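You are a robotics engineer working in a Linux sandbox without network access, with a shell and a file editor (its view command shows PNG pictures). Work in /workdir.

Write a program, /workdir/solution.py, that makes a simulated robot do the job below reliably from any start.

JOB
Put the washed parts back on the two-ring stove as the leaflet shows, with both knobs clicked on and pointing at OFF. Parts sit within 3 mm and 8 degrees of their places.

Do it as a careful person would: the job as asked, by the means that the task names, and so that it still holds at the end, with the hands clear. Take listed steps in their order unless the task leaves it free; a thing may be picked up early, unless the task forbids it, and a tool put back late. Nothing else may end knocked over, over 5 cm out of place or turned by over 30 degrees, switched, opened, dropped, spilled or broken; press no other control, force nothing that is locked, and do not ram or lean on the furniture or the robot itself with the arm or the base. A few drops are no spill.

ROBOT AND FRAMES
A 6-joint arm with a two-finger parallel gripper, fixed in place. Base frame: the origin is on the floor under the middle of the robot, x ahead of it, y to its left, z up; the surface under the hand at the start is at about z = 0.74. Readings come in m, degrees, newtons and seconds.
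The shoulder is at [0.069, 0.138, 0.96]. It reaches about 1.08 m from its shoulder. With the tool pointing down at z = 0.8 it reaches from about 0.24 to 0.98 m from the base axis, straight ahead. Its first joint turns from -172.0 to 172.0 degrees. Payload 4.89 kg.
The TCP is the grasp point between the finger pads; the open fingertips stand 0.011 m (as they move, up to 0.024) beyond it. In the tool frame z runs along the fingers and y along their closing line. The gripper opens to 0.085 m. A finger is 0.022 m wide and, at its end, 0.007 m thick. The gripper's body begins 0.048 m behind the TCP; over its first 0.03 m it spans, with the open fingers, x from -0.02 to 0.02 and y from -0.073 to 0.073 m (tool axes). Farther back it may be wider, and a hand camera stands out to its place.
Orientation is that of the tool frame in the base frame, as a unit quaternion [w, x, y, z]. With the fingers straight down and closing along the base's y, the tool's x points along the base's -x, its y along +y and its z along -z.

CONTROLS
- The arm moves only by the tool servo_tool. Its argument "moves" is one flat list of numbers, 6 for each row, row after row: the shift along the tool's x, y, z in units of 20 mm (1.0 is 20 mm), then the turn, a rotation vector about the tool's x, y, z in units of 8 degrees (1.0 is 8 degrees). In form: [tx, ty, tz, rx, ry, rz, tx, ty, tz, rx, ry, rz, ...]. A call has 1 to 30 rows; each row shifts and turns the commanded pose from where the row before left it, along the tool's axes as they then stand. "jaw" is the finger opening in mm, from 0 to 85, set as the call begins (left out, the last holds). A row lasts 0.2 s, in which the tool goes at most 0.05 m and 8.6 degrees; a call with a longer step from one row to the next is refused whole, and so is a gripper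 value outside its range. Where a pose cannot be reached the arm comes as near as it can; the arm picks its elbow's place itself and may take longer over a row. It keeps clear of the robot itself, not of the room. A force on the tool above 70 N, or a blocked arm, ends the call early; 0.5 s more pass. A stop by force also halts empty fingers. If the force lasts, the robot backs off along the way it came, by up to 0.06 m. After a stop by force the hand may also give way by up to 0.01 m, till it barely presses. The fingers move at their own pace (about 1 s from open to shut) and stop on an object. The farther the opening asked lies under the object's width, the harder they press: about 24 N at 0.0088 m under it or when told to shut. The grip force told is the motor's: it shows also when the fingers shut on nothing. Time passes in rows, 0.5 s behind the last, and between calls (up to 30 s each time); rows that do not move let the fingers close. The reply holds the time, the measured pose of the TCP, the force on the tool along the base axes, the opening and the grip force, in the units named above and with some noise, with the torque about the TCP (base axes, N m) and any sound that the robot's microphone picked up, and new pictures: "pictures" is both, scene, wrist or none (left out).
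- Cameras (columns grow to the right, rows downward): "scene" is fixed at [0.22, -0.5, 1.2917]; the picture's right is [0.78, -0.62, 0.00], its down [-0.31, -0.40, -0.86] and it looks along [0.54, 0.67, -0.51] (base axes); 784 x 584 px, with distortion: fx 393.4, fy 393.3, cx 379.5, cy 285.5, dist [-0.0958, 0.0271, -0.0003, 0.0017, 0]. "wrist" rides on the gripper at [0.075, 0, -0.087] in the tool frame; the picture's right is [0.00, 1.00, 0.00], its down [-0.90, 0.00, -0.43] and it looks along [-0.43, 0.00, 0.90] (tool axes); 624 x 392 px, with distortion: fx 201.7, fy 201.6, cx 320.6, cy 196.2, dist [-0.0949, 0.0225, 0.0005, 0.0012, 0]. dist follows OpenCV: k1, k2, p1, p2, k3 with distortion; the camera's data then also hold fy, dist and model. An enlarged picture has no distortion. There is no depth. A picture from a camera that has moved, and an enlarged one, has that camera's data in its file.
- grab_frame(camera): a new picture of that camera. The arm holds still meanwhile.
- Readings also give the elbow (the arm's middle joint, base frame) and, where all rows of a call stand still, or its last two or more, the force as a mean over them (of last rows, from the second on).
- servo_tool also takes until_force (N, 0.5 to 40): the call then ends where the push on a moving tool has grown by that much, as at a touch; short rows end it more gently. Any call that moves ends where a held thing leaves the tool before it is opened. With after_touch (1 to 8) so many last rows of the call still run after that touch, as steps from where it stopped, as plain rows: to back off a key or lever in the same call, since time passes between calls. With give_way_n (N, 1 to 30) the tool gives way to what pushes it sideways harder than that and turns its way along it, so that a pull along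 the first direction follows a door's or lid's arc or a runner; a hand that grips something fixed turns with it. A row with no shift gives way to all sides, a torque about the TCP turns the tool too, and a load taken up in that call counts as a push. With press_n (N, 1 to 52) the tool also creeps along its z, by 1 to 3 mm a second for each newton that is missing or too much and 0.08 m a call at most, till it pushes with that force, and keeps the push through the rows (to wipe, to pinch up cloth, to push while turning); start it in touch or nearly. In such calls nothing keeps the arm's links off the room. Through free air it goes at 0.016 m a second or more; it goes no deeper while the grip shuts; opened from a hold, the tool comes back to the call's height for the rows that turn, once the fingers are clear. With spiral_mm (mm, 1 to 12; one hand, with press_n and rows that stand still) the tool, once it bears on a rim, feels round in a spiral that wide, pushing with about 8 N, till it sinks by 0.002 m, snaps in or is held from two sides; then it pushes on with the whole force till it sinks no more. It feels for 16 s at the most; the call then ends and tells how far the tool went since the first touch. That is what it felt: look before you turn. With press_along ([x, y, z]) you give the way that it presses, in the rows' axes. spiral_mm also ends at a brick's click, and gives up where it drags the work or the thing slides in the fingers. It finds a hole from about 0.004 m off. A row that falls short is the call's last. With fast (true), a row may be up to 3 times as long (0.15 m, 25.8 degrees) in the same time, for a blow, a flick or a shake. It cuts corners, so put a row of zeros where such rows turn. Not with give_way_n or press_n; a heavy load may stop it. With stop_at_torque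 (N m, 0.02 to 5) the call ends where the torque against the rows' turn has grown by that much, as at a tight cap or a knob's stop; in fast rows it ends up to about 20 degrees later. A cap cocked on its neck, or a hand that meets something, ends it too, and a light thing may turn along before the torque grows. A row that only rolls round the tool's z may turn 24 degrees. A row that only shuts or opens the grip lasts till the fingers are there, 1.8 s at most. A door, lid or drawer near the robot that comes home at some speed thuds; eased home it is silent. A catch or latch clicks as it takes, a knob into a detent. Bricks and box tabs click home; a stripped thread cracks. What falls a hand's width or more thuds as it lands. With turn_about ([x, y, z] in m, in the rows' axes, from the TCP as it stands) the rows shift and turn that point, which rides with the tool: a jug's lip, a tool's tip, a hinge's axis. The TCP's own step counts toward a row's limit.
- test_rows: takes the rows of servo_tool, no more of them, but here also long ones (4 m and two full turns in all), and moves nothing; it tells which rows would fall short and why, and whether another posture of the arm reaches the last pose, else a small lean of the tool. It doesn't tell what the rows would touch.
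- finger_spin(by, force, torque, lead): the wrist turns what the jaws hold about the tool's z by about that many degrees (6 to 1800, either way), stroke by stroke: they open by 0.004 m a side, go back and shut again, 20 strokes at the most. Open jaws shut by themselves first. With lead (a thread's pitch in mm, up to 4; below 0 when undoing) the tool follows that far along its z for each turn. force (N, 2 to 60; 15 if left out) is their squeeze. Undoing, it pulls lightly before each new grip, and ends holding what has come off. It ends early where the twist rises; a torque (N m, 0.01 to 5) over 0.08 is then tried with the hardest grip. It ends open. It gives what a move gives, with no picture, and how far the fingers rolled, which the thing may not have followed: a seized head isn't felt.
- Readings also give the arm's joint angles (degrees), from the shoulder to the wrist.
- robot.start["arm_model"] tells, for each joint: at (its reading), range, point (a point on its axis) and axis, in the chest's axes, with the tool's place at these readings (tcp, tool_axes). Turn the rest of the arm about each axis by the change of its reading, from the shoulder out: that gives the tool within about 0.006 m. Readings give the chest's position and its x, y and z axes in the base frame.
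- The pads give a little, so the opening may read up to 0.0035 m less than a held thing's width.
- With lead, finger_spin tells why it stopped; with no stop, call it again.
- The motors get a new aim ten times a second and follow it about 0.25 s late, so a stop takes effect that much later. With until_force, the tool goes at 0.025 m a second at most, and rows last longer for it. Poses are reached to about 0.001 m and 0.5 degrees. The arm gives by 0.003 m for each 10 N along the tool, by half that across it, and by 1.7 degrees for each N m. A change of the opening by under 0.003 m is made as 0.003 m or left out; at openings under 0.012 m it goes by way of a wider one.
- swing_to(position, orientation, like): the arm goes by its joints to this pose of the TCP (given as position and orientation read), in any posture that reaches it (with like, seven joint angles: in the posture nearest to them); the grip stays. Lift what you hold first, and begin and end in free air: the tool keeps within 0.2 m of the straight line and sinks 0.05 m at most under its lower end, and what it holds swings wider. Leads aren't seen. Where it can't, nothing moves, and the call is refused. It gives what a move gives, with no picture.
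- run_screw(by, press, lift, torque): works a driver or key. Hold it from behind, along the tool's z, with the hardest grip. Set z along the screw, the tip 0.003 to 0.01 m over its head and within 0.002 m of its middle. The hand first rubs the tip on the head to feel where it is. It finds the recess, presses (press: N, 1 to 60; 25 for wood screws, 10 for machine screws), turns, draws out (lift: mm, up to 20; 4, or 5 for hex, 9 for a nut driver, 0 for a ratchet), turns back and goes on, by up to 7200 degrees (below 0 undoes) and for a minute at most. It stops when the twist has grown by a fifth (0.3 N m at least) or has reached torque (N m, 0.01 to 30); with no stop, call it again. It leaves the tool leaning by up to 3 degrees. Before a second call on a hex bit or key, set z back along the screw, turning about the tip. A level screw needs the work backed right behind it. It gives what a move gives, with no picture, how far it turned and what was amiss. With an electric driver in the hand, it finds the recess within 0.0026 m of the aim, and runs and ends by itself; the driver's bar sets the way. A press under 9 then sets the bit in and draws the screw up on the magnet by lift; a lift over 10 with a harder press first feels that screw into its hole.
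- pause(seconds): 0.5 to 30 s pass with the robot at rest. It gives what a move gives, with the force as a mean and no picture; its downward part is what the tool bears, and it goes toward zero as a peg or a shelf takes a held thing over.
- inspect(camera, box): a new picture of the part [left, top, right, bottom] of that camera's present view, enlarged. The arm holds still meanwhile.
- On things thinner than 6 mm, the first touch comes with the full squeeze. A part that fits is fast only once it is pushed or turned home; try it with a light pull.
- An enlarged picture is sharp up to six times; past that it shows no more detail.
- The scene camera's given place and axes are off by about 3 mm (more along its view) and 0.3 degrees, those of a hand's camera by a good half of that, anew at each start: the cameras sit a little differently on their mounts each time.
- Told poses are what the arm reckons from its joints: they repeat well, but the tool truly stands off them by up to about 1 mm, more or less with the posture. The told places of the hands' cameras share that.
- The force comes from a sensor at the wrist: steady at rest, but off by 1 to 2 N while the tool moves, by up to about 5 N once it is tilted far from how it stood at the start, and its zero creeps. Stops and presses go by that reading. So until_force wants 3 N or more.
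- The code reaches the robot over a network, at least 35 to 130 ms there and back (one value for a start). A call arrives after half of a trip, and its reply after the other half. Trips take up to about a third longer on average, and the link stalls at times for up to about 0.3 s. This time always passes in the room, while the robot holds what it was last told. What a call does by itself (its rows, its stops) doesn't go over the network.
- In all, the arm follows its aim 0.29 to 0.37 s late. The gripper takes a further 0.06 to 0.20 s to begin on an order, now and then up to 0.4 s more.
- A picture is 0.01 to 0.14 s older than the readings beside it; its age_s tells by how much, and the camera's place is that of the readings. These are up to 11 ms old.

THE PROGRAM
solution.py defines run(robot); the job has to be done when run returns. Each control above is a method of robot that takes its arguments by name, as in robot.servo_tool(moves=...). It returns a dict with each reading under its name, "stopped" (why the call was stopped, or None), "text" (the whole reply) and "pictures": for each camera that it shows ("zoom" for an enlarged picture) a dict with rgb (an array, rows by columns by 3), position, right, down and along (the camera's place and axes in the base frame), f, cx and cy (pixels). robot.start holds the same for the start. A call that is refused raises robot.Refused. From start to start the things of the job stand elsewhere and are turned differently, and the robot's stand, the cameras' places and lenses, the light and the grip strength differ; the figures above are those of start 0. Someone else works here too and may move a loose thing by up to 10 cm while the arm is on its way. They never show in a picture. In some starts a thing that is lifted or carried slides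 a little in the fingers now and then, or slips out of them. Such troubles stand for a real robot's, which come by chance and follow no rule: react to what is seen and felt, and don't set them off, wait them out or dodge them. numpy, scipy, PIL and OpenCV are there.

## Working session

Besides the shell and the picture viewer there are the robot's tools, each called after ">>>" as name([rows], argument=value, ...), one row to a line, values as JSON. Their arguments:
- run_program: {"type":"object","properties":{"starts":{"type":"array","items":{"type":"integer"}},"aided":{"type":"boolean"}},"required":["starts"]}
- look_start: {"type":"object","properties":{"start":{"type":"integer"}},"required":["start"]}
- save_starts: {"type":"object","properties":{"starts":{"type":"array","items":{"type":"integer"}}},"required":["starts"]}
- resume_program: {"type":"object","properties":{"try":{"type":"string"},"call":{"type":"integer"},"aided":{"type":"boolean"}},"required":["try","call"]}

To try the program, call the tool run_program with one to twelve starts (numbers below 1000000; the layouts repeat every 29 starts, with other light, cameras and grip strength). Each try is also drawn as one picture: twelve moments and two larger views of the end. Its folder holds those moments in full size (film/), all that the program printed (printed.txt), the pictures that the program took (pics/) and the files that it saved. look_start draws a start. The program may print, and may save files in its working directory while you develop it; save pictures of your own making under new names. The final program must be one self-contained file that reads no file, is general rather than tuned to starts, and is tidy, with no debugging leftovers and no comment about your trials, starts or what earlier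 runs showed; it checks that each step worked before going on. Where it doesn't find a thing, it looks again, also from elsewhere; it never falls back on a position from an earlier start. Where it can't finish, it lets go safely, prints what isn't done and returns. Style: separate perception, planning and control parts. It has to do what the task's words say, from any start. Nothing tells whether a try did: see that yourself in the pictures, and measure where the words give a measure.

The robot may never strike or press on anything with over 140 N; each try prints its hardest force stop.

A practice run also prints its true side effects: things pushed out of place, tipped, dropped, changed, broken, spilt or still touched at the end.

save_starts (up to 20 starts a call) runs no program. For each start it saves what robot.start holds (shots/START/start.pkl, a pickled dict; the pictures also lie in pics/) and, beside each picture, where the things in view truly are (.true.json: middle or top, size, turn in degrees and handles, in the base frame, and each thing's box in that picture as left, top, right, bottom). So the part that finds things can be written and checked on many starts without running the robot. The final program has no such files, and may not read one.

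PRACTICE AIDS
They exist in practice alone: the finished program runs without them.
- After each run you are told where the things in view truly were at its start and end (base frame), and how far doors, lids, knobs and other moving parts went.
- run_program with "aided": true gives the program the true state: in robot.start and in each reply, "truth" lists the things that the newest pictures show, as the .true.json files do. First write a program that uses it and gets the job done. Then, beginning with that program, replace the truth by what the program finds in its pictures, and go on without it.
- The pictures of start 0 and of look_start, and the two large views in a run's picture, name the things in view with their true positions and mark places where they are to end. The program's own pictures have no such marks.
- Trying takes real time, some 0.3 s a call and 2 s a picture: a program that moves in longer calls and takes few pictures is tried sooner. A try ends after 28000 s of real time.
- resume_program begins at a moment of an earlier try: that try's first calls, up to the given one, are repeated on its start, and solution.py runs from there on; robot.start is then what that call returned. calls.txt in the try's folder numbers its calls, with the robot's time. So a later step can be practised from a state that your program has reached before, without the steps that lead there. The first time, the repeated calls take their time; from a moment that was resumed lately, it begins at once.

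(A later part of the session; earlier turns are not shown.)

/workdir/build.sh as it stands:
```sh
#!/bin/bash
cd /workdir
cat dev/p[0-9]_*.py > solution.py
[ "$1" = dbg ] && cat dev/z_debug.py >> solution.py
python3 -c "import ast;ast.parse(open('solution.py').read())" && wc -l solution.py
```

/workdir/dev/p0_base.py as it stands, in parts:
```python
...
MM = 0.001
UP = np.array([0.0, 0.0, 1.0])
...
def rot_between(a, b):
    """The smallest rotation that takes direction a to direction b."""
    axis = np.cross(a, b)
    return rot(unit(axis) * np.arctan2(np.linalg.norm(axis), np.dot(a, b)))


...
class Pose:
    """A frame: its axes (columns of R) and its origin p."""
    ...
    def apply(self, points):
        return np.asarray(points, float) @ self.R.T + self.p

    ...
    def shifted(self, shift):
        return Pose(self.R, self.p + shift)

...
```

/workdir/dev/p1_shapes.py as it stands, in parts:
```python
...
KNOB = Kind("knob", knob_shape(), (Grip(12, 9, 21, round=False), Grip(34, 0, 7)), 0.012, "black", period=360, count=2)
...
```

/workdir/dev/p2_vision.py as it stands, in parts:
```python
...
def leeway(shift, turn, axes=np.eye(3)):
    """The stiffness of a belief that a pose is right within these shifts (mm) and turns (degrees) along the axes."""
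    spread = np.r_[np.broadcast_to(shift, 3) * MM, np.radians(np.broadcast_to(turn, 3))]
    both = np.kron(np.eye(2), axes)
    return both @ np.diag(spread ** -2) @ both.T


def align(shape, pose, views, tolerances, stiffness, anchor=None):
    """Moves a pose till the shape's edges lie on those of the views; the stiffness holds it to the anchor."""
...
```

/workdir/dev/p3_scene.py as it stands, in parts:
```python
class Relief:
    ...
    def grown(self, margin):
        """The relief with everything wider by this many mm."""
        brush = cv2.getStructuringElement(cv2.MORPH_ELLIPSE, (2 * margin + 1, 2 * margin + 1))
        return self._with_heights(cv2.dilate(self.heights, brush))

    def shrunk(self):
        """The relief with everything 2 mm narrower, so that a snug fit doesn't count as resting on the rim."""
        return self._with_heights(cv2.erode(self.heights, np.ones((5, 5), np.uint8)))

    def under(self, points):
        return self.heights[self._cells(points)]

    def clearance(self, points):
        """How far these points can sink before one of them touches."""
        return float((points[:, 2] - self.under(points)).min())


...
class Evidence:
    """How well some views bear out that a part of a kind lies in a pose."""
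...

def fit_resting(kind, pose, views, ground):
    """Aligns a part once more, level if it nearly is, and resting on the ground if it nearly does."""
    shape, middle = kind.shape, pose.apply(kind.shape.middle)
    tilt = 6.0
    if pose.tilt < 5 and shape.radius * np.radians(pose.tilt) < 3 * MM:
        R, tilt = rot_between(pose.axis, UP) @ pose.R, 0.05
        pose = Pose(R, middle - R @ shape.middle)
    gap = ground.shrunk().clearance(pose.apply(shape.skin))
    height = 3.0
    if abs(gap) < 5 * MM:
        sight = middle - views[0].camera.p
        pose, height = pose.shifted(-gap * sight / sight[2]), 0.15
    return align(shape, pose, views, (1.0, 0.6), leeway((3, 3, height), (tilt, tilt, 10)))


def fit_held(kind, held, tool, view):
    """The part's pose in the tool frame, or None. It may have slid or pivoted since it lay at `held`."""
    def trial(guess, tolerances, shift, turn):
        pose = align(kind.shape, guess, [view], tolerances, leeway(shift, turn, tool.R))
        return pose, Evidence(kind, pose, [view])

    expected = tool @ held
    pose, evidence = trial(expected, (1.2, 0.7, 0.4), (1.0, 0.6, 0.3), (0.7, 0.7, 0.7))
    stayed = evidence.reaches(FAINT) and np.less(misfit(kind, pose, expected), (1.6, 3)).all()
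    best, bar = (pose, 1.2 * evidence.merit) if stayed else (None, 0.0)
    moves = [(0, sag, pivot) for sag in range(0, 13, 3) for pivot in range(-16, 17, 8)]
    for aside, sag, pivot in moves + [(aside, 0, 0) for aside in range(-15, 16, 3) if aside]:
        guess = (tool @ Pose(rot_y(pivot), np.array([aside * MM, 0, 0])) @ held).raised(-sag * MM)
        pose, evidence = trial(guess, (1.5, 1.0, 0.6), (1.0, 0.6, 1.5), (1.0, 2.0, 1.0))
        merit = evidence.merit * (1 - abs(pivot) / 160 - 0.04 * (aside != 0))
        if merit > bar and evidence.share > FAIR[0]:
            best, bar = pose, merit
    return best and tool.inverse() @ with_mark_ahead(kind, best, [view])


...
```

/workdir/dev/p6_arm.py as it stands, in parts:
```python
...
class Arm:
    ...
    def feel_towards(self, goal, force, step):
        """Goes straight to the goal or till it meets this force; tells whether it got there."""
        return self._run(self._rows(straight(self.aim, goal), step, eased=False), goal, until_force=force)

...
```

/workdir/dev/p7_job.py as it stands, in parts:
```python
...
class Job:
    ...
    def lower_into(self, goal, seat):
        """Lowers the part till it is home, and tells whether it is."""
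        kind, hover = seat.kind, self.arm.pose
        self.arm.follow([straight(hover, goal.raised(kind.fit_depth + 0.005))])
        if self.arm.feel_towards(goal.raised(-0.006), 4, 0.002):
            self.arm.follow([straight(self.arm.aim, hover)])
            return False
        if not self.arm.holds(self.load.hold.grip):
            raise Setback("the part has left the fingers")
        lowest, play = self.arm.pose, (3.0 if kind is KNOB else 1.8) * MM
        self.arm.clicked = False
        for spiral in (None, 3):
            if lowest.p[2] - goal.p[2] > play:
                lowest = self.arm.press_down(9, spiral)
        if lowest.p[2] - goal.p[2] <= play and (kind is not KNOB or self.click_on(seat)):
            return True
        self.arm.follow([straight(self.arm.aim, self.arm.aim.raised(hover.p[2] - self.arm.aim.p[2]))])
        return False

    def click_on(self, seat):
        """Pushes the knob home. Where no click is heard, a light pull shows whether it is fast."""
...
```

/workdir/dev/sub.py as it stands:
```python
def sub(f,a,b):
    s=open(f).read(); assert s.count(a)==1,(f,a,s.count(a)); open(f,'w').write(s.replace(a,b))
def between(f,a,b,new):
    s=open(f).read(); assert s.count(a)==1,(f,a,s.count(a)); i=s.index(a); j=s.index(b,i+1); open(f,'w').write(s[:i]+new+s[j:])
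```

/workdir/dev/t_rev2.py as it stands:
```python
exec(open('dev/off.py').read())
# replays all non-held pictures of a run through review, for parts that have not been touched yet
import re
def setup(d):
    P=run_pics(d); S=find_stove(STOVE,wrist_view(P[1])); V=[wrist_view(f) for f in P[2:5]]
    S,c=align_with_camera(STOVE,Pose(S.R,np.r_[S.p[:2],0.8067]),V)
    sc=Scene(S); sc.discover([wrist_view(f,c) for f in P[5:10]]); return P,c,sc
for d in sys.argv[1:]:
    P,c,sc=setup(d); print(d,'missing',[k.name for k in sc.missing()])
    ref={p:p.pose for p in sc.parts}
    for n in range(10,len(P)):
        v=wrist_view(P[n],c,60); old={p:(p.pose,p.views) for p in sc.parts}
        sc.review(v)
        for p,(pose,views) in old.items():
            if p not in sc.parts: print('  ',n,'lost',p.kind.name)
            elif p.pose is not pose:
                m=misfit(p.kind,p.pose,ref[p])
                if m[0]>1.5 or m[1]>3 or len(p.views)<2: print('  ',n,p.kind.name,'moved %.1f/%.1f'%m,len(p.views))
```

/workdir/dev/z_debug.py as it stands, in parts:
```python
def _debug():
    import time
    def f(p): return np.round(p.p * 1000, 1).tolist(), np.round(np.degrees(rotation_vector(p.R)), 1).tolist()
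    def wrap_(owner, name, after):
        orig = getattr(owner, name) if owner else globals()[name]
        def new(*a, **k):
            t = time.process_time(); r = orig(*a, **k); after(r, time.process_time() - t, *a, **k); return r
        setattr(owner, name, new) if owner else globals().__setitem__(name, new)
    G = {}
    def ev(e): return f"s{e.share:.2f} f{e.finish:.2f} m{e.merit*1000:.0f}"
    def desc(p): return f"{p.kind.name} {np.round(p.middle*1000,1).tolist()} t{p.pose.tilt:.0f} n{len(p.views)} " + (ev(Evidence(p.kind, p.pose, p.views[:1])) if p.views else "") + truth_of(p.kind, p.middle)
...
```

```bash
cd /workdir && python3 - <<'E'
exec(open('dev/sub.py').read())
f='dev/p3_scene.py'
between(f,'def fit_resting(','def fit_held(','''def fit_resting(kind, pose, views, ground):
    """Aligns a part once more, resting on the ground. It lies level if it nearly does, or is flat and not propped."""
    shape, middle = kind.shape, pose.apply(kind.shape.middle)

    def settled(pose, tilt, tolerances):
        gap, height = ground.shrunk().clearance(pose.apply(shape.skin)), 3.0
        if abs(gap) < 6 * MM:
            sight = middle - views[0].camera.p
            pose, height = pose.shifted(-gap * sight / sight[2]), 0.15
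        return align(shape, pose, views, tolerances, leeway((3, 3, height), (tilt, tilt, 10)))

    R = rot_between(pose.axis, UP) @ pose.R
    level = Pose(R, middle - R @ shape.middle)
    if pose.tilt < 5 and shape.radius * np.radians(pose.tilt) < 3 * MM:
        return settled(level, 0.05, (1.0, 0.6))
    pose = settled(pose, 6.0, (1.0, 0.6))
    flat = 2 * shape.middle[2] < shape.radius
    if flat and pose.tilt < 40 and np.ptp(ground.grown(3).under(pose.apply(shape.skin))) < MM:
        level = settled(level, 0.05, (2.5, 1.5, 1.0, 0.6))
        if Evidence(kind, level, views).share > 0.65 * Evidence(kind, pose, views).share:
            return level
    return pose


''')
f='dev/p7_job.py'
sub(f,'''        if lowest.p[2] - goal.p[2] <= play and (kind is not KNOB or self.click_on(seat)):
            return True
''','''        if lowest.p[2] - goal.p[2] <= play and (kind is not KNOB or self.click_on(seat)):
            off_centre = (goal.p - self.arm.aim.p) * [1, 1, 0]
            if kind is not KNOB and np.linalg.norm(off_centre) > 1.3 * MM:
                self.arm.feel_towards(self.arm.aim.shifted(0.7 * off_centre), 3.5, 0.0004)
            return True
''')
E
(python3 dev/t_rev2.py 014_start100 014_start104 > /tmp/a.txt 2>&1 & python3 dev/t_rev2.py 013_start63 014_start93 > /tmp/b.txt 2>&1; wait); cat /tmp/a.txt /tmp/b.txt
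```

```text
014_start100 missing []
   16 lost large flame ring
   32 lost drip pan
   32 lost small burner
   36 lost knob
   40 lost knob
   44 lost small flame ring
   48 lost large burner
   49 lost large cover
   57 lost pan support
014_start104 missing []
   10 trivet moved 1.3/14.8 2
   19 small cover moved 1.7/0.0 3
   25 small flame ring moved 2.1/0.5 2
   27 lost drip pan
   27 small flame ring moved 2.6/1.8 3
   28 small cover moved 1.9/0.0 3
   29 small cover moved 2.0/0.0 3
   32 lost large burner
   35 small flame ring moved 1.6/1.0 3
   38 large cover moved 1.7/0.0 3
   38 lost knob
   41 lost knob
   41 small cover moved 1.6/0.0 3
   46 lost pan support
   50 trivet moved 0.9/14.8 3
   54 lost pan support
013_start63 missing ['large burner']
   13 small cover moved 1.3/3.7 3
   19 small cover moved 1.3/3.7 3
   32 lost drip pan
   32 lost small burner
   36 lost knob
   39 lost knob
   39 small cover moved 1.4/3.7 3
   40 small cover moved 1.5/3.7 3
   41 small cover moved 0.6/5.1 3
   42 small cover moved 1.5/3.7 3
   43 small cover moved 1.6/3.7 3
   44 small cover moved 1.6/3.7 3
   45 small cover moved 1.7/3.7 3
   47 small cover moved 1.7/3.7 3
   48 small cover moved 1.7/3.7 3
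   49 small cover moved 1.7/3.7 3
   51 small cover moved 1.6/3.7 3
   52 small cover moved 1.7/3.7 3
   53 lost small flame ring
   53 small cover moved 1.9/3.7 3
   54 small cover moved 1.7/3.7 3
   59 lost pan support
014_start93 missing []
   25 small burner moved 1.8/1.2 3
   34 lost knob
   37 lost knob
   43 lost drip pan
   43 lost small flame ring
   44 lost small cover
   49 lost pan support
   50 lost pan support
```

```bash
cd /workdir && ls runs/014_start100 runs/014_start100/film | head -40; python3 - <<'E'
exec(open('dev/sub.py').read())
f='dev/z_debug.py'
sub(f,'''    import time
''','''    import time, builtins
    LOG = open('log.txt', 'w')
    def print(*a):
        builtins.print(*a, file=LOG); LOG.flush()
        s = str(a[0])
        if not s.startswith(' ') and not s.endswith(': seated'): builtins.print(*a)
    globals()['print'] = print
''')
E
./build.sh dbg; python3 -c "
import os; os.chdir('/tmp'); exec(open('/workdir/solution.py').read()); print('ok')"
```

```text
runs/014_start100:
calls.txt
film
film.png
pics
printed.txt
solution.py

runs/014_start100/film:
00_0s.png
01_26s.png
02_62s.png
03_85s.png
04_118s.png
05_148s.png
06_190s.png
07_236s.png
08_296s.png
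09_371s.png
10_480s.png
11_583s.png
1947 solution.py
ok
```

>>> run_program(starts=[120,123,124,125,126,128,131,135,136,137,138,139], aided=true)

```text
start 120: the program ran to its end; ended at 499 s after 325 calls; force stops 0; side effects: none; picture: runs/015_start120/film.png
truly, at the start (base frame, m): two-ring stove middle [0.775, 0.08, 0.786], turned -90.0 degrees; drip pan middle [0.63, 0.36, 0.758], turned -90.0 degrees; large burner middle [0.771, 0.547, 0.756], turned 131.0 degrees; large flame ring middle [0.555, 0.525, 0.754], turned -114.0 degrees; large burner cover middle [0.568, 0.241, 0.758], turned -62.0 degrees; pan support middle [0.805, 0.375, 0.781], turned -101.0 degrees; drip pan middle [0.63, -0.2, 0.758], turned -90.0 degrees; small burner middle [0.618, -0.4, 0.756], turned -176.0 degrees; small flame ring middle [0.7, -0.4, 0.746], turned 99.0 degrees; small burner cover middle [0.595, -0.095, 0.758], turned -41.0 degrees; pan support middle [0.819, -0.242, 0.781], turned 87.0 degrees; coffee pot trivet middle [0.605, 0.08, 0.759], turned -90.0 degrees; gas knob middle [0.581, 0.152, 0.763], turned 50.0 degrees; gas knob middle [0.605, -0.005, 0.763], turned -65.0 degrees; stove parts board middle [0.73, 0.08, 0.75], turned -90.0 degrees
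truly, at the end (base frame, m): two-ring stove middle [0.775, 0.08, 0.786], turned -90.0 degrees; drip pan middle [0.803, 0.167, 0.813], turned -105.0 degrees; large burner middle [0.803, 0.167, 0.824], turned 101.0 degrees; large flame ring middle [0.803, 0.167, 0.84], turned -161.0 degrees; large burner cover middle [0.803, 0.167, 0.847], turned -77.0 degrees; pan support middle [0.803, 0.167, 0.836], turned -90.0 degrees; drip pan middle [0.803, -0.008, 0.813], turned -74.0 degrees; small burner middle [0.803, -0.009, 0.824], turned -145.0 degrees; small flame ring middle [0.803, -0.009, 0.84], turned 128.0 degrees; small burner cover middle [0.802, -0.009, 0.847], turned -26.0 degrees; pan support middle [0.803, -0.008, 0.836], turned 90.0 degrees; coffee pot trivet middle [0.803, -0.008, 0.867], turned -104.0 degrees; gas knob middle [0.695, 0.168, 0.821], turned -90.0 degrees; gas knob middle [0.695, -0.008, 0.821], turned -90.0 degrees; stove parts board middle [0.73, 0.08, 0.75], turned -90.0 degrees
truly, parts that move: churn crank turns from 0 (shut) to 360 (open) degrees: 0 at the start, 0 to 0 on the way, 0 at the end; churn paddle turns from 0 (shut) to 360 (open) degrees: 0 at the start, 0 to 0 on the way, 0 at the end
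All parts are back on the stove.

start 123: the program ran to its end; ended at 501 s after 331 calls; force stops 0; side effects: none; picture: runs/015_start123/film.png
truly, at the start (base frame, m): two-ring stove middle [0.825, 0.18, 0.786], turned -90.0 degrees; drip pan middle [0.68, 0.46, 0.758], turned -90.0 degrees; large burner middle [0.764, 0.635, 0.756], turned -107.0 degrees; large flame ring middle [0.64, 0.598, 0.758], turned 2.0 degrees; large burner cover middle [0.655, 0.345, 0.758], turned -90.0 degrees; pan support middle [0.855, 0.475, 0.781], turned -101.0 degrees; drip pan middle [0.704, -0.112, 0.758], turned 161.0 degrees; small burner middle [0.78, -0.28, 0.758], turned -8.0 degrees; small flame ring middle [0.655, -0.22, 0.758], turned -90.0 degrees; small burner cover middle [0.655, 0.015, 0.758], turned -90.0 degrees; pan support middle [0.912, -0.194, 0.781], turned -97.0 degrees; coffee pot trivet middle [0.655, 0.18, 0.759], turned -90.0 degrees; gas knob middle [0.655, 0.265, 0.763], turned -115.0 degrees; gas knob middle [0.635, 0.112, 0.763], turned 59.0 degrees
truly, at the end (base frame, m): two-ring stove middle [0.825, 0.18, 0.786], turned -90.0 degrees; drip pan middle [0.853, 0.268, 0.813], turned -104.0 degrees; large burner middle [0.852, 0.268, 0.824], turned -138.0 degrees; large flame ring middle [0.853, 0.268, 0.84], turned -28.0 degrees; large burner cover middle [0.853, 0.268, 0.847], turned -89.0 degrees; pan support middle [0.853, 0.268, 0.836], turned -90.0 degrees; drip pan middle [0.853, 0.092, 0.813], turned 177.0 degrees; small burner middle [0.853, 0.092, 0.824], turned 39.0 degrees; small flame ring middle [0.853, 0.092, 0.84], turned -59.0 degrees; small burner cover middle [0.853, 0.092, 0.847], turned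 -75.0 degrees; pan support middle [0.853, 0.093, 0.836], turned -90.0 degrees; coffee pot trivet middle [0.853, 0.092, 0.867], turned -105.0 degrees; gas knob middle [0.745, 0.268, 0.821], turned -90.0 degrees; gas knob middle [0.745, 0.092, 0.821], turned -90.0 degrees
truly, parts that move: churn crank turns from 0 (shut) to 360 (open) degrees: 0 at the start, 0 to 0 on the way, 0 at the end; churn paddle turns from 0 (shut) to 360 (open) degrees: 0 at the start, 0 to 0 on the way, 0 at the end
right small burner: the hand had no way to the part
All parts are back on the stove.

start 124: the program ran to its end; ended at 571 s after 351 calls; force stops 0; side effects: none; picture: runs/015_start124/film.png
truly, at the start (base frame, m): two-ring stove middle [0.775, 0.18, 0.786], turned -90.0 degrees; drip pan middle [0.63, 0.46, 0.758], turned -90.0 degrees; large burner middle [0.78, 0.638, 0.756], turned -61.0 degrees; large flame ring middle [0.605, 0.58, 0.758], turned -90.0 degrees; large burner cover middle [0.605, 0.345, 0.758], turned -90.0 degrees; pan support middle [0.805, 0.475, 0.781], turned -101.0 degrees; drip pan middle [0.63, -0.1, 0.758], turned -90.0 degrees; small burner middle [0.7, -0.22, 0.768], turned -90.0 degrees; small flame ring middle [0.619, -0.302, 0.746], turned -54.0 degrees; small burner cover middle [0.605, 0.015, 0.758], turned -90.0 degrees; pan support middle [0.846, -0.207, 0.781], turned 135.0 degrees; coffee pot trivet middle [0.563, 0.179, 0.759], turned 38.0 degrees; gas knob middle [0.575, 0.26, 0.763], turned 58.0 degrees; gas knob middle [0.561, 0.083, 0.763], turned -33.0 degrees; stove parts board middle [0.73, 0.18, 0.75], turned -90.0 degrees
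truly, at the end (base frame, m): two-ring stove middle [0.775, 0.18, 0.786], turned -90.0 degrees; drip pan middle [0.803, 0.268, 0.813], turned -105.0 degrees; large burner middle [0.803, 0.268, 0.824], turned -76.0 degrees; large flame ring middle [0.803, 0.268, 0.84], turned -120.0 degrees; large burner cover middle [0.803, 0.267, 0.847], turned -105.0 degrees; pan support middle [0.803, 0.268, 0.836], turned -90.0 degrees; drip pan middle [0.803, 0.092, 0.813], turned -67.0 degrees; small burner middle [0.803, 0.092, 0.824], turned -61.0 degrees; small flame ring middle [0.803, 0.092, 0.84], turned -11.0 degrees; small burner cover middle [0.802, 0.092, 0.847], turned -82.0 degrees; pan support middle [0.803, 0.092, 0.836], turned 180.0 degrees; coffee pot trivet middle [0.803, 0.093, 0.867], turned -13.0 degrees; gas knob middle [0.695, 0.268, 0.821], turned -90.0 degrees; gas knob middle [0.695, 0.092, 0.821], turned -90.0 degrees; stove parts board middle [0.73, 0.18, 0.75], turned -90.0 degrees
truly, parts that move: churn crank turns from 0 (shut) to 360 (open) degrees: 0 at the start, 0 to 0 on the way, 0 at the end; churn paddle turns from 0 (shut) to 360 (open) degrees: 0 at the start, 0 to 0 on the way, 0 at the end
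right drip pan: a move was stopped (stopped in row 8: the held thing left the tool; the commanded pose is now the measured one)
right small flame ring: a move was stopped (stopped in row 5: the held thing left the tool; the commanded pose is now the measured one)
All parts are back on the stove.

start 125: the program ran to its end; ended at 506 s after 328 calls; force stops 0; side effects: none; picture: runs/015_start125/film.png
truly, at the start (base frame, m): two-ring stove middle [0.825, 0.23, 0.786], turned -90.0 degrees; drip pan middle [0.68, 0.51, 0.758], turned -90.0 degrees; large burner middle [0.75, 0.63, 0.768], turned -90.0 degrees; large flame ring middle [0.617, 0.647, 0.758], turned 38.0 degrees; large burner cover middle [0.655, 0.395, 0.758], turned -90.0 degrees; pan support middle [0.855, 0.525, 0.781], turned -101.0 degrees; drip pan middle [0.68, -0.05, 0.758], turned -90.0 degrees; small burner middle [0.688, -0.243, 0.756], turned -93.0 degrees; small flame ring middle [0.679, -0.155, 0.758], turned 158.0 degrees; small burner cover middle [0.627, 0.065, 0.758], turned -179.0 degrees; pan support middle [0.919, -0.135, 0.781], turned 81.0 degrees; coffee pot trivet middle [0.655, 0.23, 0.759], turned -90.0 degrees; gas knob middle [0.635, 0.297, 0.763], turned -106.0 degrees; gas knob middle [0.655, 0.145, 0.763], turned -65.0 degrees; stove parts board middle [0.78, 0.23, 0.75], turned -90.0 degrees
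truly, at the end (base frame, m): two-ring stove middle [0.825, 0.23, 0.786], turned -90.0 degrees; drip pan middle [0.853, 0.317, 0.813], turned -105.0 degrees; large burner middle [0.853, 0.318, 0.824], turned -104.0 degrees; large flame ring middle [0.853, 0.318, 0.84], turned 8.0 degrees; large burner cover middle [0.854, 0.318, 0.847], turned -105.0 degrees; pan support middle [0.854, 0.318, 0.836], turned -90.0 degrees; drip pan middle [0.853, 0.142, 0.813], turned -75.0 degrees; small burner middle [0.853, 0.142, 0.824], turned -62.0 degrees; small flame ring middle [0.853, 0.143, 0.84], turned -171.0 degrees; small burner cover middle [0.853, 0.143, 0.847], turned -164.0 degrees; pan support middle [0.853, 0.142, 0.836], turned 90.0 degrees; coffee pot trivet middle [0.853, 0.142, 0.867], turned -105.0 degrees; gas knob middle [0.745, 0.318, 0.821], turned -90.0 degrees; gas knob middle [0.745, 0.142, 0.821], turned -90.0 degrees; stove parts board middle [0.78, 0.23, 0.75], turned -90.0 degrees
truly, parts that move: churn crank turns from 0 (shut) to 360 (open) degrees: 0 at the start, 0 to 0 on the way, 0 at the end; churn paddle turns from 0 (shut) to 360 (open) degrees: 0 at the start, 0 to 0 on the way, 0 at the end
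All parts are back on the stove.

start 126: the program ran to its end; ended at 515 s after 324 calls; force stops 0; side effects: none; picture: runs/015_start126/film.png
truly, at the start (base frame, m): two-ring stove middle [0.725, 0.18, 0.786], turned -90.0 degrees; drip pan middle [0.58, 0.46, 0.758], turned -90.0 degrees; large burner middle [0.626, 0.633, 0.756], turned 85.0 degrees; large flame ring middle [0.552, 0.592, 0.758], turned 96.0 degrees; large burner cover middle [0.555, 0.345, 0.758], turned -90.0 degrees; pan support middle [0.755, 0.475, 0.781], turned -101.0 degrees; drip pan middle [0.58, -0.1, 0.758], turned -90.0 degrees; small burner middle [0.681, -0.285, 0.758], turned -158.0 degrees; small flame ring middle [0.555, -0.22, 0.758], turned -90.0 degrees; small burner cover middle [0.555, 0.015, 0.758], turned -90.0 degrees; pan support middle [0.825, -0.128, 0.781], turned -13.0 degrees; coffee pot trivet middle [0.555, 0.18, 0.759], turned -90.0 degrees; gas knob middle [0.555, 0.265, 0.763], turned -115.0 degrees; gas knob middle [0.52, 0.083, 0.763], turned -136.0 degrees
truly, at the end (base frame, m): two-ring stove middle [0.725, 0.18, 0.786], turned -90.0 degrees; drip pan middle [0.753, 0.268, 0.813], turned -106.0 degrees; large burner middle [0.753, 0.268, 0.824], turned 51.0 degrees; large flame ring middle [0.753, 0.268, 0.84], turned 66.0 degrees; large burner cover middle [0.753, 0.268, 0.847], turned -105.0 degrees; pan support middle [0.753, 0.267, 0.836], turned -90.0 degrees; drip pan middle [0.753, 0.092, 0.813], turned -76.0 degrees; small burner middle [0.753, 0.092, 0.824], turned -95.0 degrees; small flame ring middle [0.753, 0.091, 0.84], turned -59.0 degrees; small burner cover middle [0.752, 0.092, 0.847],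 turned -75.0 degrees; pan support middle [0.753, 0.091, 0.836], turned 0.0 degrees; coffee pot trivet middle [0.753, 0.092, 0.867], turned -105.0 degrees; gas knob middle [0.645, 0.268, 0.821], turned -90.0 degrees; gas knob middle [0.645, 0.092, 0.821], turned -90.0 degrees
truly, parts that move: churn paddle turns from 0 (shut) to 360 (open) degrees: 0 at the start, 0 to 0 on the way, 0 at the end
All parts are back on the stove.

start 128: the program ran to its end; ended at 484 s after 316 calls; force stops 0; side effects: none; picture: runs/015_start128/film.png
truly, at the start (base frame, m): two-ring stove middle [0.775, 0.28, 0.786], turned -90.0 degrees; drip pan middle [0.656, 0.569, 0.758], turned 1.0 degrees; large burner middle [0.7, 0.68, 0.768], turned -90.0 degrees; large flame ring middle [0.608, 0.699, 0.758], turned -102.0 degrees; large burner cover middle [0.605, 0.445, 0.758], turned -90.0 degrees; pan support middle [0.828, 0.619, 0.781], turned -171.0 degrees; drip pan middle [0.607, -0.007, 0.758], turned 24.0 degrees; small burner middle [0.741, -0.153, 0.768], turned -115.0 degrees; small flame ring middle [0.653, -0.178, 0.753], turned 126.0 degrees; small burner cover middle [0.605, 0.115, 0.758], turned -90.0 degrees; pan support middle [0.847, -0.023, 0.781], turned 100.0 degrees; coffee pot trivet middle [0.605, 0.28, 0.759], turned -90.0 degrees; gas knob middle [0.605, 0.365, 0.763], turned -115.0 degrees; gas knob middle [0.574, 0.201, 0.763], turned -63.0 degrees
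truly, at the end (base frame, m): two-ring stove middle [0.775, 0.28, 0.786], turned -90.0 degrees; drip pan middle [0.803, 0.368, 0.813], turned -14.0 degrees; large burner middle [0.803, 0.368, 0.824], turned -106.0 degrees; large flame ring middle [0.803, 0.369, 0.84], turned -133.0 degrees; large burner cover middle [0.803, 0.368, 0.847], turned -94.0 degrees; pan support middle [0.804, 0.368, 0.836], turned -180.0 degrees; drip pan middle [0.803, 0.192, 0.813], turned 39.0 degrees; small burner middle [0.803, 0.192, 0.824], turned -84.0 degrees; small flame ring middle [0.803, 0.192, 0.84], turned 170.0 degrees; small burner cover middle [0.802, 0.192, 0.847], turned -75.0 degrees; pan support middle [0.804, 0.193, 0.836], turned 90.0 degrees; coffee pot trivet middle [0.803, 0.193, 0.867], turned -75.0 degrees; gas knob middle [0.695, 0.368, 0.821], turned -90.0 degrees; gas knob middle [0.695, 0.192, 0.821], turned -90.0 degrees
All parts are back on the stove.

start 131: the program ran to its end; ended at 522 s after 321 calls; force stops 0; side effects: none; picture: runs/015_start131/film.png
truly, at the start (base frame, m): two-ring stove middle [0.775, 0.233, 0.786], turned -90.0 degrees; drip pan middle [0.628, 0.513, 0.758], turned -90.0 degrees; large burner middle [0.778, 0.668, 0.768], turned -26.0 degrees; large flame ring middle [0.594, 0.669, 0.758], turned -161.0 degrees; large burner cover middle [0.604, 0.397, 0.758], turned -90.0 degrees; pan support middle [0.803, 0.528, 0.781], turned -101.0 degrees; drip pan middle [0.631, -0.047, 0.758], turned -90.0 degrees; small burner middle [0.706, -0.22, 0.756], turned 3.0 degrees; small flame ring middle [0.642, -0.174, 0.758], turned -14.0 degrees; small burner cover middle [0.58, 0.08, 0.758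], turned -25.0 degrees; pan support middle [0.79, -0.084, 0.781], turned 8.0 degrees; coffee pot trivet middle [0.561, 0.247, 0.759], turned 5.0 degrees; gas knob middle [0.576, 0.317, 0.763], turned -87.0 degrees; gas knob middle [0.614, 0.161, 0.763], turned 145.0 degrees; stove parts board middle [0.73, 0.233, 0.75], turned -90.0 degrees
truly, at the end (base frame, m): two-ring stove middle [0.775, 0.233, 0.786], turned -90.0 degrees; drip pan middle [0.802, 0.321, 0.813], turned -104.0 degrees; large burner middle [0.802, 0.322, 0.824], turned -56.0 degrees; large flame ring middle [0.802, 0.321, 0.84], turned 168.0 degrees; large burner cover middle [0.802, 0.321, 0.847], turned -105.0 degrees; pan support middle [0.802, 0.321, 0.836], turned -89.0 degrees; drip pan middle [0.803, 0.146, 0.813], turned -75.0 degrees; small burner middle [0.803, 0.145, 0.824], turned 32.0 degrees; small flame ring middle [0.803, 0.145, 0.84], turned 16.0 degrees; small burner cover middle [0.803, 0.145, 0.847], turned -8.0 degrees; pan support middle [0.803, 0.146, 0.836], turned 0.0 degrees; coffee pot trivet middle [0.803, 0.145, 0.867], turned 26.0 degrees; gas knob middle [0.694, 0.321, 0.821], turned -90.0 degrees; gas knob middle [0.695, 0.145, 0.821], turned -90.0 degrees; stove parts board middle [0.73, 0.233, 0.75], turned -90.0 degrees
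truly, parts that move: churn crank turns from 0 (shut) to 360 (open) degrees: 0 at the start, 0 to 0 on the way, 0 at the end; churn paddle turns from 0 (shut) to 360 (open) degrees: 0 at the start, 0 to 0 on the way, 0 at the end
All parts are back on the stove.

start 135: the program ran to its end; ended at 528 s after 332 calls; force stops 0; side effects: none; picture: runs/015_start135/film.png
truly, at the start (base frame, m): two-ring stove middle [0.775, 0.08, 0.786], turned -90.0 degrees; drip pan middle [0.63, 0.36, 0.758], turned -90.0 degrees; large burner middle [0.701, 0.532, 0.756], turned 75.0 degrees; large flame ring middle [0.605, 0.48, 0.758], turned -90.0 degrees; large burner cover middle [0.605, 0.245, 0.758], turned -90.0 degrees; pan support middle [0.805, 0.375, 0.781], turned -101.0 degrees; drip pan middle [0.63, -0.2, 0.758], turned -90.0 degrees; small burner middle [0.7, -0.32, 0.768], turned -90.0 degrees; small flame ring middle [0.637, -0.345, 0.758], turned -6.0 degrees; small burner cover middle [0.57, -0.081, 0.758], turned -2.0 degrees; pan support middle [0.851, -0.306, 0.781], turned 12.0 degrees; coffee pot trivet middle [0.57, 0.09, 0.759], turned 82.0 degrees; gas knob middle [0.605, 0.165, 0.763], turned -115.0 degrees; gas knob middle [0.605, -0.005, 0.763], turned -65.0 degrees
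truly, at the end (base frame, m): two-ring stove middle [0.775, 0.08, 0.786], turned -90.0 degrees; drip pan middle [0.803, 0.168, 0.813], turned -105.0 degrees; large burner middle [0.803, 0.168, 0.824], turned 43.0 degrees; large flame ring middle [0.803, 0.167, 0.84], turned -121.0 degrees; large burner cover middle [0.802, 0.167, 0.847], turned -106.0 degrees; pan support middle [0.803, 0.168, 0.836], turned -90.0 degrees; drip pan middle [0.803, -0.008, 0.813], turned -75.0 degrees; small burner middle [0.803, -0.008, 0.824], turned -60.0 degrees; small flame ring middle [0.803, -0.008, 0.84], turned 25.0 degrees; small burner cover middle [0.803, -0.008, 0.847], turned 13.0 degrees; pan support middle [0.803, -0.008, 0.836], turned 0.0 degrees; coffee pot trivet middle [0.803, -0.008, 0.867], turned 112.0 degrees; gas knob middle [0.695, 0.168, 0.821], turned -90.0 degrees; gas knob middle [0.695, -0.008, 0.821], turned -90.0 degrees
truly, parts that move: churn crank turns from 0 (shut) to 360 (open) degrees: 0 at the start, 0 to 0 on the way, 0 at the end
left knob: the fingers met something on the way down
All parts are back on the stove.

start 136: the program ran to its end; ended at 511 s after 321 calls; force stops 0; side effects: none; picture: runs/015_start136/film.png
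truly, at the start (base frame, m): two-ring stove middle [0.825, 0.18, 0.786], turned -90.0 degrees; drip pan middle [0.68, 0.46, 0.758], turned -90.0 degrees; large burner middle [0.75, 0.58, 0.768], turned -90.0 degrees; large flame ring middle [0.669, 0.569, 0.758], turned 174.0 degrees; large burner cover middle [0.615, 0.331, 0.758], turned -123.0 degrees; pan support middle [0.874, 0.594, 0.781], turned -83.0 degrees; drip pan middle [0.654, -0.124, 0.758], turned 12.0 degrees; small burner middle [0.786, -0.297, 0.756], turned 143.0 degrees; small flame ring middle [0.685, -0.3, 0.746], turned -75.0 degrees; small burner cover middle [0.655, 0.015, 0.758], turned -90.0 degrees; pan support middle [0.9, -0.14, 0.781], turned 11.0 degrees; coffee pot trivet middle [0.655, 0.18, 0.759], turned -90.0 degrees; gas knob middle [0.632, 0.247, 0.763], turned 174.0 degrees; gas knob middle [0.621, 0.088, 0.763], turned -12.0 degrees; stove parts board middle [0.78, 0.18, 0.75], turned -90.0 degrees
truly, at the end (base frame, m): two-ring stove middle [0.825, 0.18, 0.786], turned -90.0 degrees; drip pan middle [0.853, 0.268, 0.813], turned -105.0 degrees; large burner middle [0.853, 0.268, 0.824], turned -106.0 degrees; large flame ring middle [0.853, 0.269, 0.84], turned 144.0 degrees; large burner cover middle [0.853, 0.268, 0.847], turned -123.0 degrees; pan support middle [0.853, 0.268, 0.836], turned -90.0 degrees; drip pan middle [0.853, 0.093, 0.813], turned 28.0 degrees; small burner middle [0.853, 0.092, 0.824], turned 173.0 degrees; small flame ring middle [0.853, 0.093, 0.84], turned -45.0 degrees; small burner cover middle [0.852, 0.093, 0.847], turned -75.0 degrees; pan support middle [0.853, 0.092, 0.836], turned 0.0 degrees; coffee pot trivet middle [0.853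, 0.092, 0.867], turned -30.0 degrees; gas knob middle [0.745, 0.268, 0.821], turned -90.0 degrees; gas knob middle [0.745, 0.092, 0.821], turned -90.0 degrees; stove parts board middle [0.78, 0.18, 0.75], turned -90.0 degrees
All parts are back on the stove.

start 137: the program ran to its end; ended at 519 s after 349 calls; force stops 0; side effects: none; picture: runs/015_start137/film.png
truly, at the start (base frame, m): two-ring stove middle [0.825, 0.13, 0.786], turned -90.0 degrees; drip pan middle [0.68, 0.41, 0.758], turned -90.0 degrees; large burner middle [0.793, 0.558, 0.768], turned 168.0 degrees; large flame ring middle [0.638, 0.557, 0.758], turned 115.0 degrees; large burner cover middle [0.655, 0.295, 0.758], turned -90.0 degrees; pan support middle [0.855, 0.425, 0.781], turned -101.0 degrees; drip pan middle [0.68, -0.15, 0.758], turned -90.0 degrees; small burner middle [0.808, -0.323, 0.756], turned 2.0 degrees; small flame ring middle [0.682, -0.269, 0.758], turned 127.0 degrees; small burner cover middle [0.629, -0.029, 0.758], turned 163.0 degrees; pan support middle [0.917, -0.178, 0.781], turned -103.0 degrees; coffee pot trivet middle [0.655, 0.13, 0.759], turned -90.0 degrees; gas knob middle [0.629, 0.219, 0.763], turned -117.0 degrees; gas knob middle [0.655, 0.045, 0.763], turned -65.0 degrees
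truly, at the end (base frame, m): two-ring stove middle [0.825, 0.13, 0.786], turned -90.0 degrees; drip pan middle [0.854, 0.218, 0.813], turned -101.0 degrees; large burner middle [0.854, 0.218, 0.824], turned 137.0 degrees; large flame ring middle [0.854, 0.218, 0.84], turned 84.0 degrees; large burner cover middle [0.854, 0.218, 0.847], turned -93.0 degrees; pan support middle [0.853, 0.218, 0.836], turned -90.0 degrees; drip pan middle [0.853, 0.042, 0.813], turned -75.0 degrees; small burner middle [0.853, 0.041, 0.824], turned 66.0 degrees; small flame ring middle [0.853, 0.042, 0.84], turned 157.0 degrees; small burner cover middle [0.853, 0.042, 0.847], turned 178.0 degrees; pan support middle [0.853, 0.042, 0.836], turned -90.0 degrees; coffee pot trivet middle [0.853, 0.043, 0.867], turned -76.0 degrees; gas knob middle [0.745, 0.218, 0.821], turned -90.0 degrees; gas knob middle [0.745, 0.042, 0.821], turned -90.0 degrees
truly, parts that move: churn crank turns from 0 (shut) to 360 (open) degrees: 0 at the start, 0 to 0 on the way, 0 at the end; churn paddle turns from 0 (shut) to 360 (open) degrees: 0 at the start, 0 to 0 on the way, 0 at the end
right small burner: a move was stopped (stopped in row 4: the held thing left the tool; the commanded pose is now the measured one)
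left large cover: the part didn't come up in the fingers
All parts are back on the stove.

start 138: the program ran to its end; ended at 503 s after 334 calls; force stops 0; side effects: none; picture: runs/015_start138/film.png
truly, at the start (base frame, m): two-ring stove middle [0.825, 0.13, 0.786], turned -90.0 degrees; drip pan middle [0.68, 0.41, 0.758], turned -90.0 degrees; large burner middle [0.816, 0.566, 0.768], turned 134.0 degrees; large flame ring middle [0.621, 0.546, 0.758], turned -100.0 degrees; large burner cover middle [0.655, 0.295, 0.758], turned -90.0 degrees; pan support middle [0.855, 0.425, 0.781], turned -101.0 degrees; drip pan middle [0.724, -0.178, 0.758], turned 0.0 degrees; small burner middle [0.77, -0.341, 0.756], turned 111.0 degrees; small flame ring middle [0.641, -0.353, 0.746], turned -5.0 degrees; small burner cover middle [0.628, -0.022, 0.758], turned 32.0 degrees; pan support middle [0.9, -0.191, 0.781], turned 95.0 degrees; coffee pot trivet middle [0.655, 0.13, 0.759], turned -90.0 degrees; gas knob middle [0.615, 0.193, 0.763], turned 177.0 degrees; gas knob middle [0.617, 0.051, 0.763], turned -179.0 degrees; stove parts board middle [0.78, 0.13, 0.75], turned -90.0 degrees
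truly, at the end (base frame, m): two-ring stove middle [0.825, 0.13, 0.786], turned -90.0 degrees; drip pan middle [0.853, 0.217, 0.813], turned -106.0 degrees; large burner middle [0.853, 0.217, 0.824], turned 104.0 degrees; large flame ring middle [0.853, 0.217, 0.84], turned -130.0 degrees; large burner cover middle [0.853, 0.218, 0.847], turned -105.0 degrees; pan support middle [0.853, 0.217, 0.836], turned -90.0 degrees; drip pan middle [0.853, 0.042, 0.813], turned 15.0 degrees; small burner middle [0.853, 0.042, 0.824], turned 141.0 degrees; small flame ring middle [0.853, 0.041, 0.84], turned 40.0 degrees; small burner cover middle [0.853, 0.041, 0.847], turned 41.0 degrees; pan support middle [0.853, 0.042, 0.836], turned 90.0 degrees; coffee pot trivet middle [0.853, 0.042, 0.867], turned -76.0 degrees; gas knob middle [0.745, 0.218, 0.821], turned -90.0 degrees; gas knob middle [0.745, 0.042, 0.821], turned -90.0 degrees; stove parts board middle [0.78, 0.13, 0.75], turned -90.0 degrees
truly, parts that move: churn crank turns from 0 (shut) to 360 (open) degrees: 0 at the start, 0 to 0 on the way, 0 at the end; churn paddle turns from 0 (shut) to 360 (open) degrees: 0 at the start, 0 to 0 on the way, 0 at the end
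left drip pan: a move was stopped (stopped in row 4: the held thing left the tool; the commanded pose is now the measured one)
All parts are back on the stove.

start 139: the program ran to its end; ended at 527 s after 340 calls; force stops 0; side effects: none; picture: runs/015_start139/film.png
truly, at the start (base frame, m): two-ring stove middle [0.824, 0.185, 0.786], turned -90.0 degrees; drip pan middle [0.677, 0.464, 0.758], turned -90.0 degrees; large burner middle [0.743, 0.643, 0.756], turned 83.0 degrees; large flame ring middle [0.622, 0.588, 0.758], turned 26.0 degrees; large burner cover middle [0.653, 0.349, 0.758], turned -90.0 degrees; pan support middle [0.852, 0.48, 0.781], turned -101.0 degrees; drip pan middle [0.674, -0.116, 0.758], turned 9.0 degrees; small burner middle [0.753, -0.279, 0.758], turned 174.0 degrees; small flame ring middle [0.663, -0.237, 0.758], turned 150.0 degrees; small burner cover middle [0.664, -0.003, 0.758], turned -2.0 degrees; pan support middle [0.926, -0.158, 0.781], turned 173.0 degrees; coffee pot trivet middle [0.654, 0.184, 0.759], turned -90.0 degrees; gas knob middle [0.659, 0.286, 0.763], turned -166.0 degrees; gas knob middle [0.629, 0.074, 0.763], turned -43.0 degrees
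truly, at the end (base frame, m): two-ring stove middle [0.824, 0.185, 0.786], turned -90.0 degrees; drip pan middle [0.851, 0.273, 0.813], turned -105.0 degrees; large burner middle [0.851, 0.273, 0.824], turned 52.0 degrees; large flame ring middle [0.851, 0.273, 0.84], turned -4.0 degrees; large burner cover middle [0.851, 0.272, 0.847], turned -104.0 degrees; pan support middle [0.851, 0.272, 0.836], turned -89.0 degrees; drip pan middle [0.852, 0.097, 0.813], turned 23.0 degrees; small burner middle [0.853, 0.097, 0.824], turned -140.0 degrees; small flame ring middle [0.853, 0.098, 0.84], turned -179.0 degrees; small burner cover middle [0.852, 0.098, 0.847], turned 14.0 degrees; pan support middle [0.852, 0.097, 0.836], turned -180.0 degrees; coffee pot trivet middle [0.853, 0.097, 0.867], turned -104.0 degrees; gas knob middle [0.743, 0.273, 0.821], turned -90.0 degrees; gas knob middle [0.744, 0.097, 0.821], turned -90.0 degrees
truly, parts that move: churn paddle turns from 0 (shut) to 360 (open) degrees: 0 at the start, 0 to 0 on the way, 0 at the end
right pan support: a move was stopped (stopped in row 5: the held thing left the tool; the commanded pose is now the measured one)
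All parts are back on the stove.
```

```bash
cd /workdir && for s in 124 137 138 139; do echo "=== $s"; grep -B3 -A9 -E "left the tool; the commanded pose is now the measured one \[|didn't come" runs/015_start$s/log.txt | grep -v "stove_in\|a move was" | cut -c1-215; done
```

```text
=== 124
  review pic20 small cover [605.8, 14.6, 758.9] t0 n3 s0.82 f0.99 m162 TRUE-EST [-0.8, 0.4, -0.9] t0 y-90.0 moved 0.2/0.0
  pick drip pan l0 d2.0 a0 g9 w42 st0 yaw-25 0.1s
    . 185s {'jaw': 0.0}  [] [630.9, -100.7, 780.3] [-1.3, 0.3, 0.3] w 0.0416
    . 191s {} stopped in row 8: the held thing left the tool; the commanded pose is now the measured one [] [799.2, 83.0, 866.9] [-0.9, 0.5, 0.7] w 0.0044
  discover pic21 th=False 0.2s missing [] suspects [] 
      + small burner [700.4, -220.3, 768.4] t0 n3 s0.81 f0.96 m242 TRUE-EST [-0.4, 0.3, -0.4] t0 y-90.0 
      + drip pan [750.9, 7.9, 814.3] t12 n1 s0.81 f1.00 m556 TRUE-EST [0.1, 0.1, 0.7] t11 y-81.0
  pick drip pan l0 d2.0 a0 g9 w42 st12 yaw-94 0.1s
    . 197s {'jaw': 60.0}  [] [796.3, 84.3, 1036.0] [-0.5, 0.4, 0.0] w 0.0604
  review pic22 small cover [605.9, 14.8, 758.9] t0 n3 s0.78 f0.99 m135 TRUE-EST [-0.9, 0.2, -0.9] t0 y-90.0 moved 0.2/0.0
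  review pic22 drip pan [751.0, 7.3, 813.9] t10 n2 s0.80 f1.00 m532 TRUE-EST [0.0, 0.7, 1.1] t11 y-81.0 moved 0.7/2.0
  pick drip pan l0 d2.0 a0 g9 w42 st10 yaw-92 0.1s
--
  review pic34 small flame ring [618.9, -302.7, 746.9] t0 n2 s0.85 f0.99 m263 TRUE-EST [0.1, 0.7, -0.9] t0 y-54.0 moved 0.6/0.0
  pick small flame ring l0 d4.5 a0 g9 w44 st0 yaw-118 0.8s
    . 346s {'jaw': 0.0}  [] [619.2, -302.4, 764.7] [-0.9, 0.1, 0.6] w 0.044
    . 350s {} stopped in row 5: the held thing left the tool; the commanded pose is now the measured one [] [619.0, -302.3, 880.4] [-1.3, 0.9, -0.7] w 0.0048
  discover pic35 th=False 0.2s missing [] suspects [] 
      + small flame ring [616.3, -300.1, 747.0] t0 n1 s0.96 f0.59 m166 TRUE-EST [-0.3, 0.1, -1.0] t0 y-56.0
  pick small flame ring l0 d4.5 a0 g9 w44 st0 yaw-66 0.8s
    . 359s {'jaw': 62.0}  [] [615.6, -300.8, 1035.1] [-0.9, -0.1, 0.3] w 0.0624
  review pic36 small flame ring [616.6, -300.4, 747.0] t0 n2 s0.77 f0.93 m209 TRUE-EST [-0.6, 0.4, -1.0] t0 y-56.0 moved 0.5/0.0
  pick small flame ring l0 d4.5 a0 g9 w44 st0 yaw-62 0.8s
    . 371s {'jaw': 0.0}  [] [616.6, -301.6, 764.6] [-0.6, 0.6, 0.4] w 0.0436
  held pic37 s0.83 f1.00 m217 d [-0.4, -0.4, -0.0] [-0.1, 0.3, -0.0] t0  TRUE-EST [-1.2, 0.5, -0.6] t0 y-11.0
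=== 137
  review pic25 small burner [809.5, -323.0, 757.1] t0 n3 s0.72 f0.97 m198 TRUE-EST [-1.5, 0.0, -1.1] t2 y2.0 moved 0.2/0.0
  pick small burner l0 d8.0 a0 g9 w44 st0 yaw-27 0.6s
    . 231s {'jaw': 0.0}  [] [809.3, -322.7, 777.0] [-0.2, -0.1, 2.8] w 0.0436
    . 234s {} stopped in row 4: the held thing left the tool; the commanded pose is now the measured one [] [809.0, -322.6, 873.8] [0.3, 0.1, -0.2] w 0.0068
  review pic26 pan support [918.7, -177.6, 781.6] t0 n2 s0.85 f0.98 m992 TRUE-EST [-1.7, -0.4, -0.6] t0 y-103.0 moved 0.1/0.0
  review pic26 small flame ring [683.2, -268.8, 758.8] t0 n3 s0.92 f0.71 m164 TRUE-EST [-1.2, -0.2, -0.8] t0 y127.0 moved 0.3/0.0
  discover pic26 th=False 0.3s missing [] suspects [] 
      + small burner [826.7, -323.6, 757.2] t0 n1 s0.77 f1.00 m189 TRUE-EST [-1.7, -0.4, -1.2] t2 y35.0
  pick small burner l0 d8.0 a0 g9 w44 st0 yaw-3 0.7s
    . 241s {'jaw': 62.0}  [] [805.4, -322.5, 1035.3] [-0.1, 0.2, -0.3] w 0.0624
  review pic27 small burner [826.6, -323.7, 757.1] t0 n2 s0.74 f0.99 m210 TRUE-EST [-1.6, -0.3, -1.1] t2 y35.0 moved 0.2/0.0
  pick small burner l0 d8.0 a0 g9 w44 st0 yaw-9 0.6s
--
  review pic36 large cover [656.9, 295.6, 758.8] t0 n3 s0.74 f1.00 m168 TRUE-EST [-1.9, -0.6, -0.8] t0 y-90.0 moved 0.3/0.0
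  pick large cover l0 d6.75 a0 g9 w58 st0 yaw21 0.5s
    . 344s {'jaw': 0.0}  [] [656.8, 296.1, 774.3] [-1.0, 0.7, 0.4] w 0.058
    . 346s {'until_force': 20} stopped in row 4: the held thing left the tool; the commanded pose is now the measured one [] [656.9, 296.2, 788.7] [-0.3, -0.2, -0.6] w 0.04
    . 347s {'jaw': 76.0}  [] [657.0, 296.2, 788.6] [-0.2, 0.3, -0.6] w 0.076
left large cover: the part didn't come up in the fingers
  review pic37 trivet [656.7, 131.0, 759.4] t0 n3 s0.84 f0.91 m221 TRUE-EST [-1.7, -1.0, -0.4] t0 y-90.0 moved 0.1/0.0
  review pic37 large cover [656.9, 295.9, 758.9] t0 n3 s0.96 f0.99 m179 TRUE-EST [-1.9, -0.9, -0.9] t0 y-90.0 moved 0.2/0.0
  pick large cover l0 d6.75 a0 g9 w58 st0 yaw-2 0.5s
  review pic38 large cover [656.9, 295.9, 758.8] t0 n3 s0.62 f1.00 m112 TRUE-EST [-1.9, -0.9, -0.8] t0 y-90.0 moved 0.1/0.0
  pick large cover l0 d6.75 a0 g9 w58 st0 yaw4 0.5s
    . 365s {'jaw': 0.0}  [] [657.2, 296.2, 774.0] [-0.6, 0.1, 0.6] w 0.0576
  held pic39 s0.72 f1.00 m137 d [0.1, 0.4, -0.0] [-0.1, 0.0, -0.0] t0  TRUE-EST [-1.6, -0.4, -0.1] t0 y-92.0
  lower goal [855.4, 217.9, 863.1]
=== 138
  review pic16 large flame ring [621.9, 546.8, 758.7] t0 n2 s0.69 f1.00 m184 TRUE-EST [-0.9, -0.8, -0.7] t0 y-100.0 moved 0.1/0.0
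  pick drip pan l0 d2.0 a0 g9 w42 st0 yaw29 0.1s
    . 144s {'jaw': 0.0}  [] [681.1, 410.5, 779.9] [0.0, -1.0, 3.9] w 0.0421
    . 146s {} stopped in row 4: the held thing left the tool; the commanded pose is now the measured one [] [680.4, 410.7, 866.5] [0.1, -0.3, 0.0] w 0.0265
  review pic17 large burner [817.0, 566.5, 768.2] t0 n3 s0.79 f0.92 m296 TRUE-EST [-1.0, -0.5, -0.2] t0 y134.0 moved 0.1/0.0
  review pic17 large flame ring [622.0, 546.7, 758.7] t0 n3 s0.69 f1.00 m204 TRUE-EST [-1.0, -0.7, -0.7] t0 y-100.0 moved 0.2/0.0
  review pic17 large cover [656.1, 295.2, 758.7] t0 n3 s0.82 f0.44 m88 TRUE-EST [-1.1, -0.2, -0.7] t0 y-90.0 moved 0.1/0.0
  discover pic17 th=False 0.2s missing [] suspects [] 
      + drip pan [679.8, 410.0, 758.2] t0 n1 s0.88 f1.00 m673 TRUE-EST [-0.8, -0.0, -0.2] t0 y-90.0
  pick drip pan l0 d2.0 a0 g9 w42 st0 yaw1 0.1s
    . 153s {'jaw': 60.0}  [] [676.9, 410.1, 1035.0] [-0.4, 0.4, 0.0] w 0.0605
  review pic18 large cover [656.2, 295.4, 758.6] t0 n3 s0.90 f1.00 m230 TRUE-EST [-1.2, -0.4, -0.6] t0 y-90.0 moved 0.3/0.0
=== 139
  review pic43 pan support [926.9, -157.0, 781.9] t0 n2 s0.80 f0.99 m1042 TRUE-EST [-0.9, -1.0, -0.9] t0 y173.0 moved 1.0/0.0
  pick pan support l0 d6.0 a0 g9 w6 st0 yaw-142 0.1s
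    . 442s {'jaw': 0.0}  [] [901.1, -177.6, 825.1] [0.2, -0.5, 0.5] w 0.0061
    . 445s {} stopped in row 5: the held thing left the tool; the commanded pose is now the measured one [] [901.2, -177.8, 946.4] [0.6, 0.8, -0.1] w 0.0
  discover pic44 th=False 0.3s missing [] suspects [] 
      + pan support [905.2, -167.3, 781.5] t0 n1 s0.85 f1.00 m1059 TRUE-EST [-1.2, -0.7, -0.5] t0 y167.0
  pick pan support l0 d6.0 a0 g9 w6 st0 yaw32 0.1s
    . 454s {'jaw': 24.0}  [] [875.5, -174.3, 1033.4] [0.6, 0.5, -0.4] w 0.0239
  review pic45 pan support [905.2, -167.0, 781.4] t0 n2 s0.78 f1.00 m1007 TRUE-EST [-1.2, -1.0, -0.4] t0 y167.0 moved 0.3/0.1
  pick pan support l0 d6.0 a0 g9 w6 st0 yaw32 0.1s
    . 463s {'jaw': 0.0}  [] [933.0, -149.9, 825.1] [0.1, 0.9, 1.4] w 0.0061
  held pic46 s0.79 f1.00 m912 d [0.3, 0.1, 0.0] [-0.2, -0.2, -0.1] t0  TRUE-EST [-1.3, -0.9, -0.6] t0 y-180.0
```

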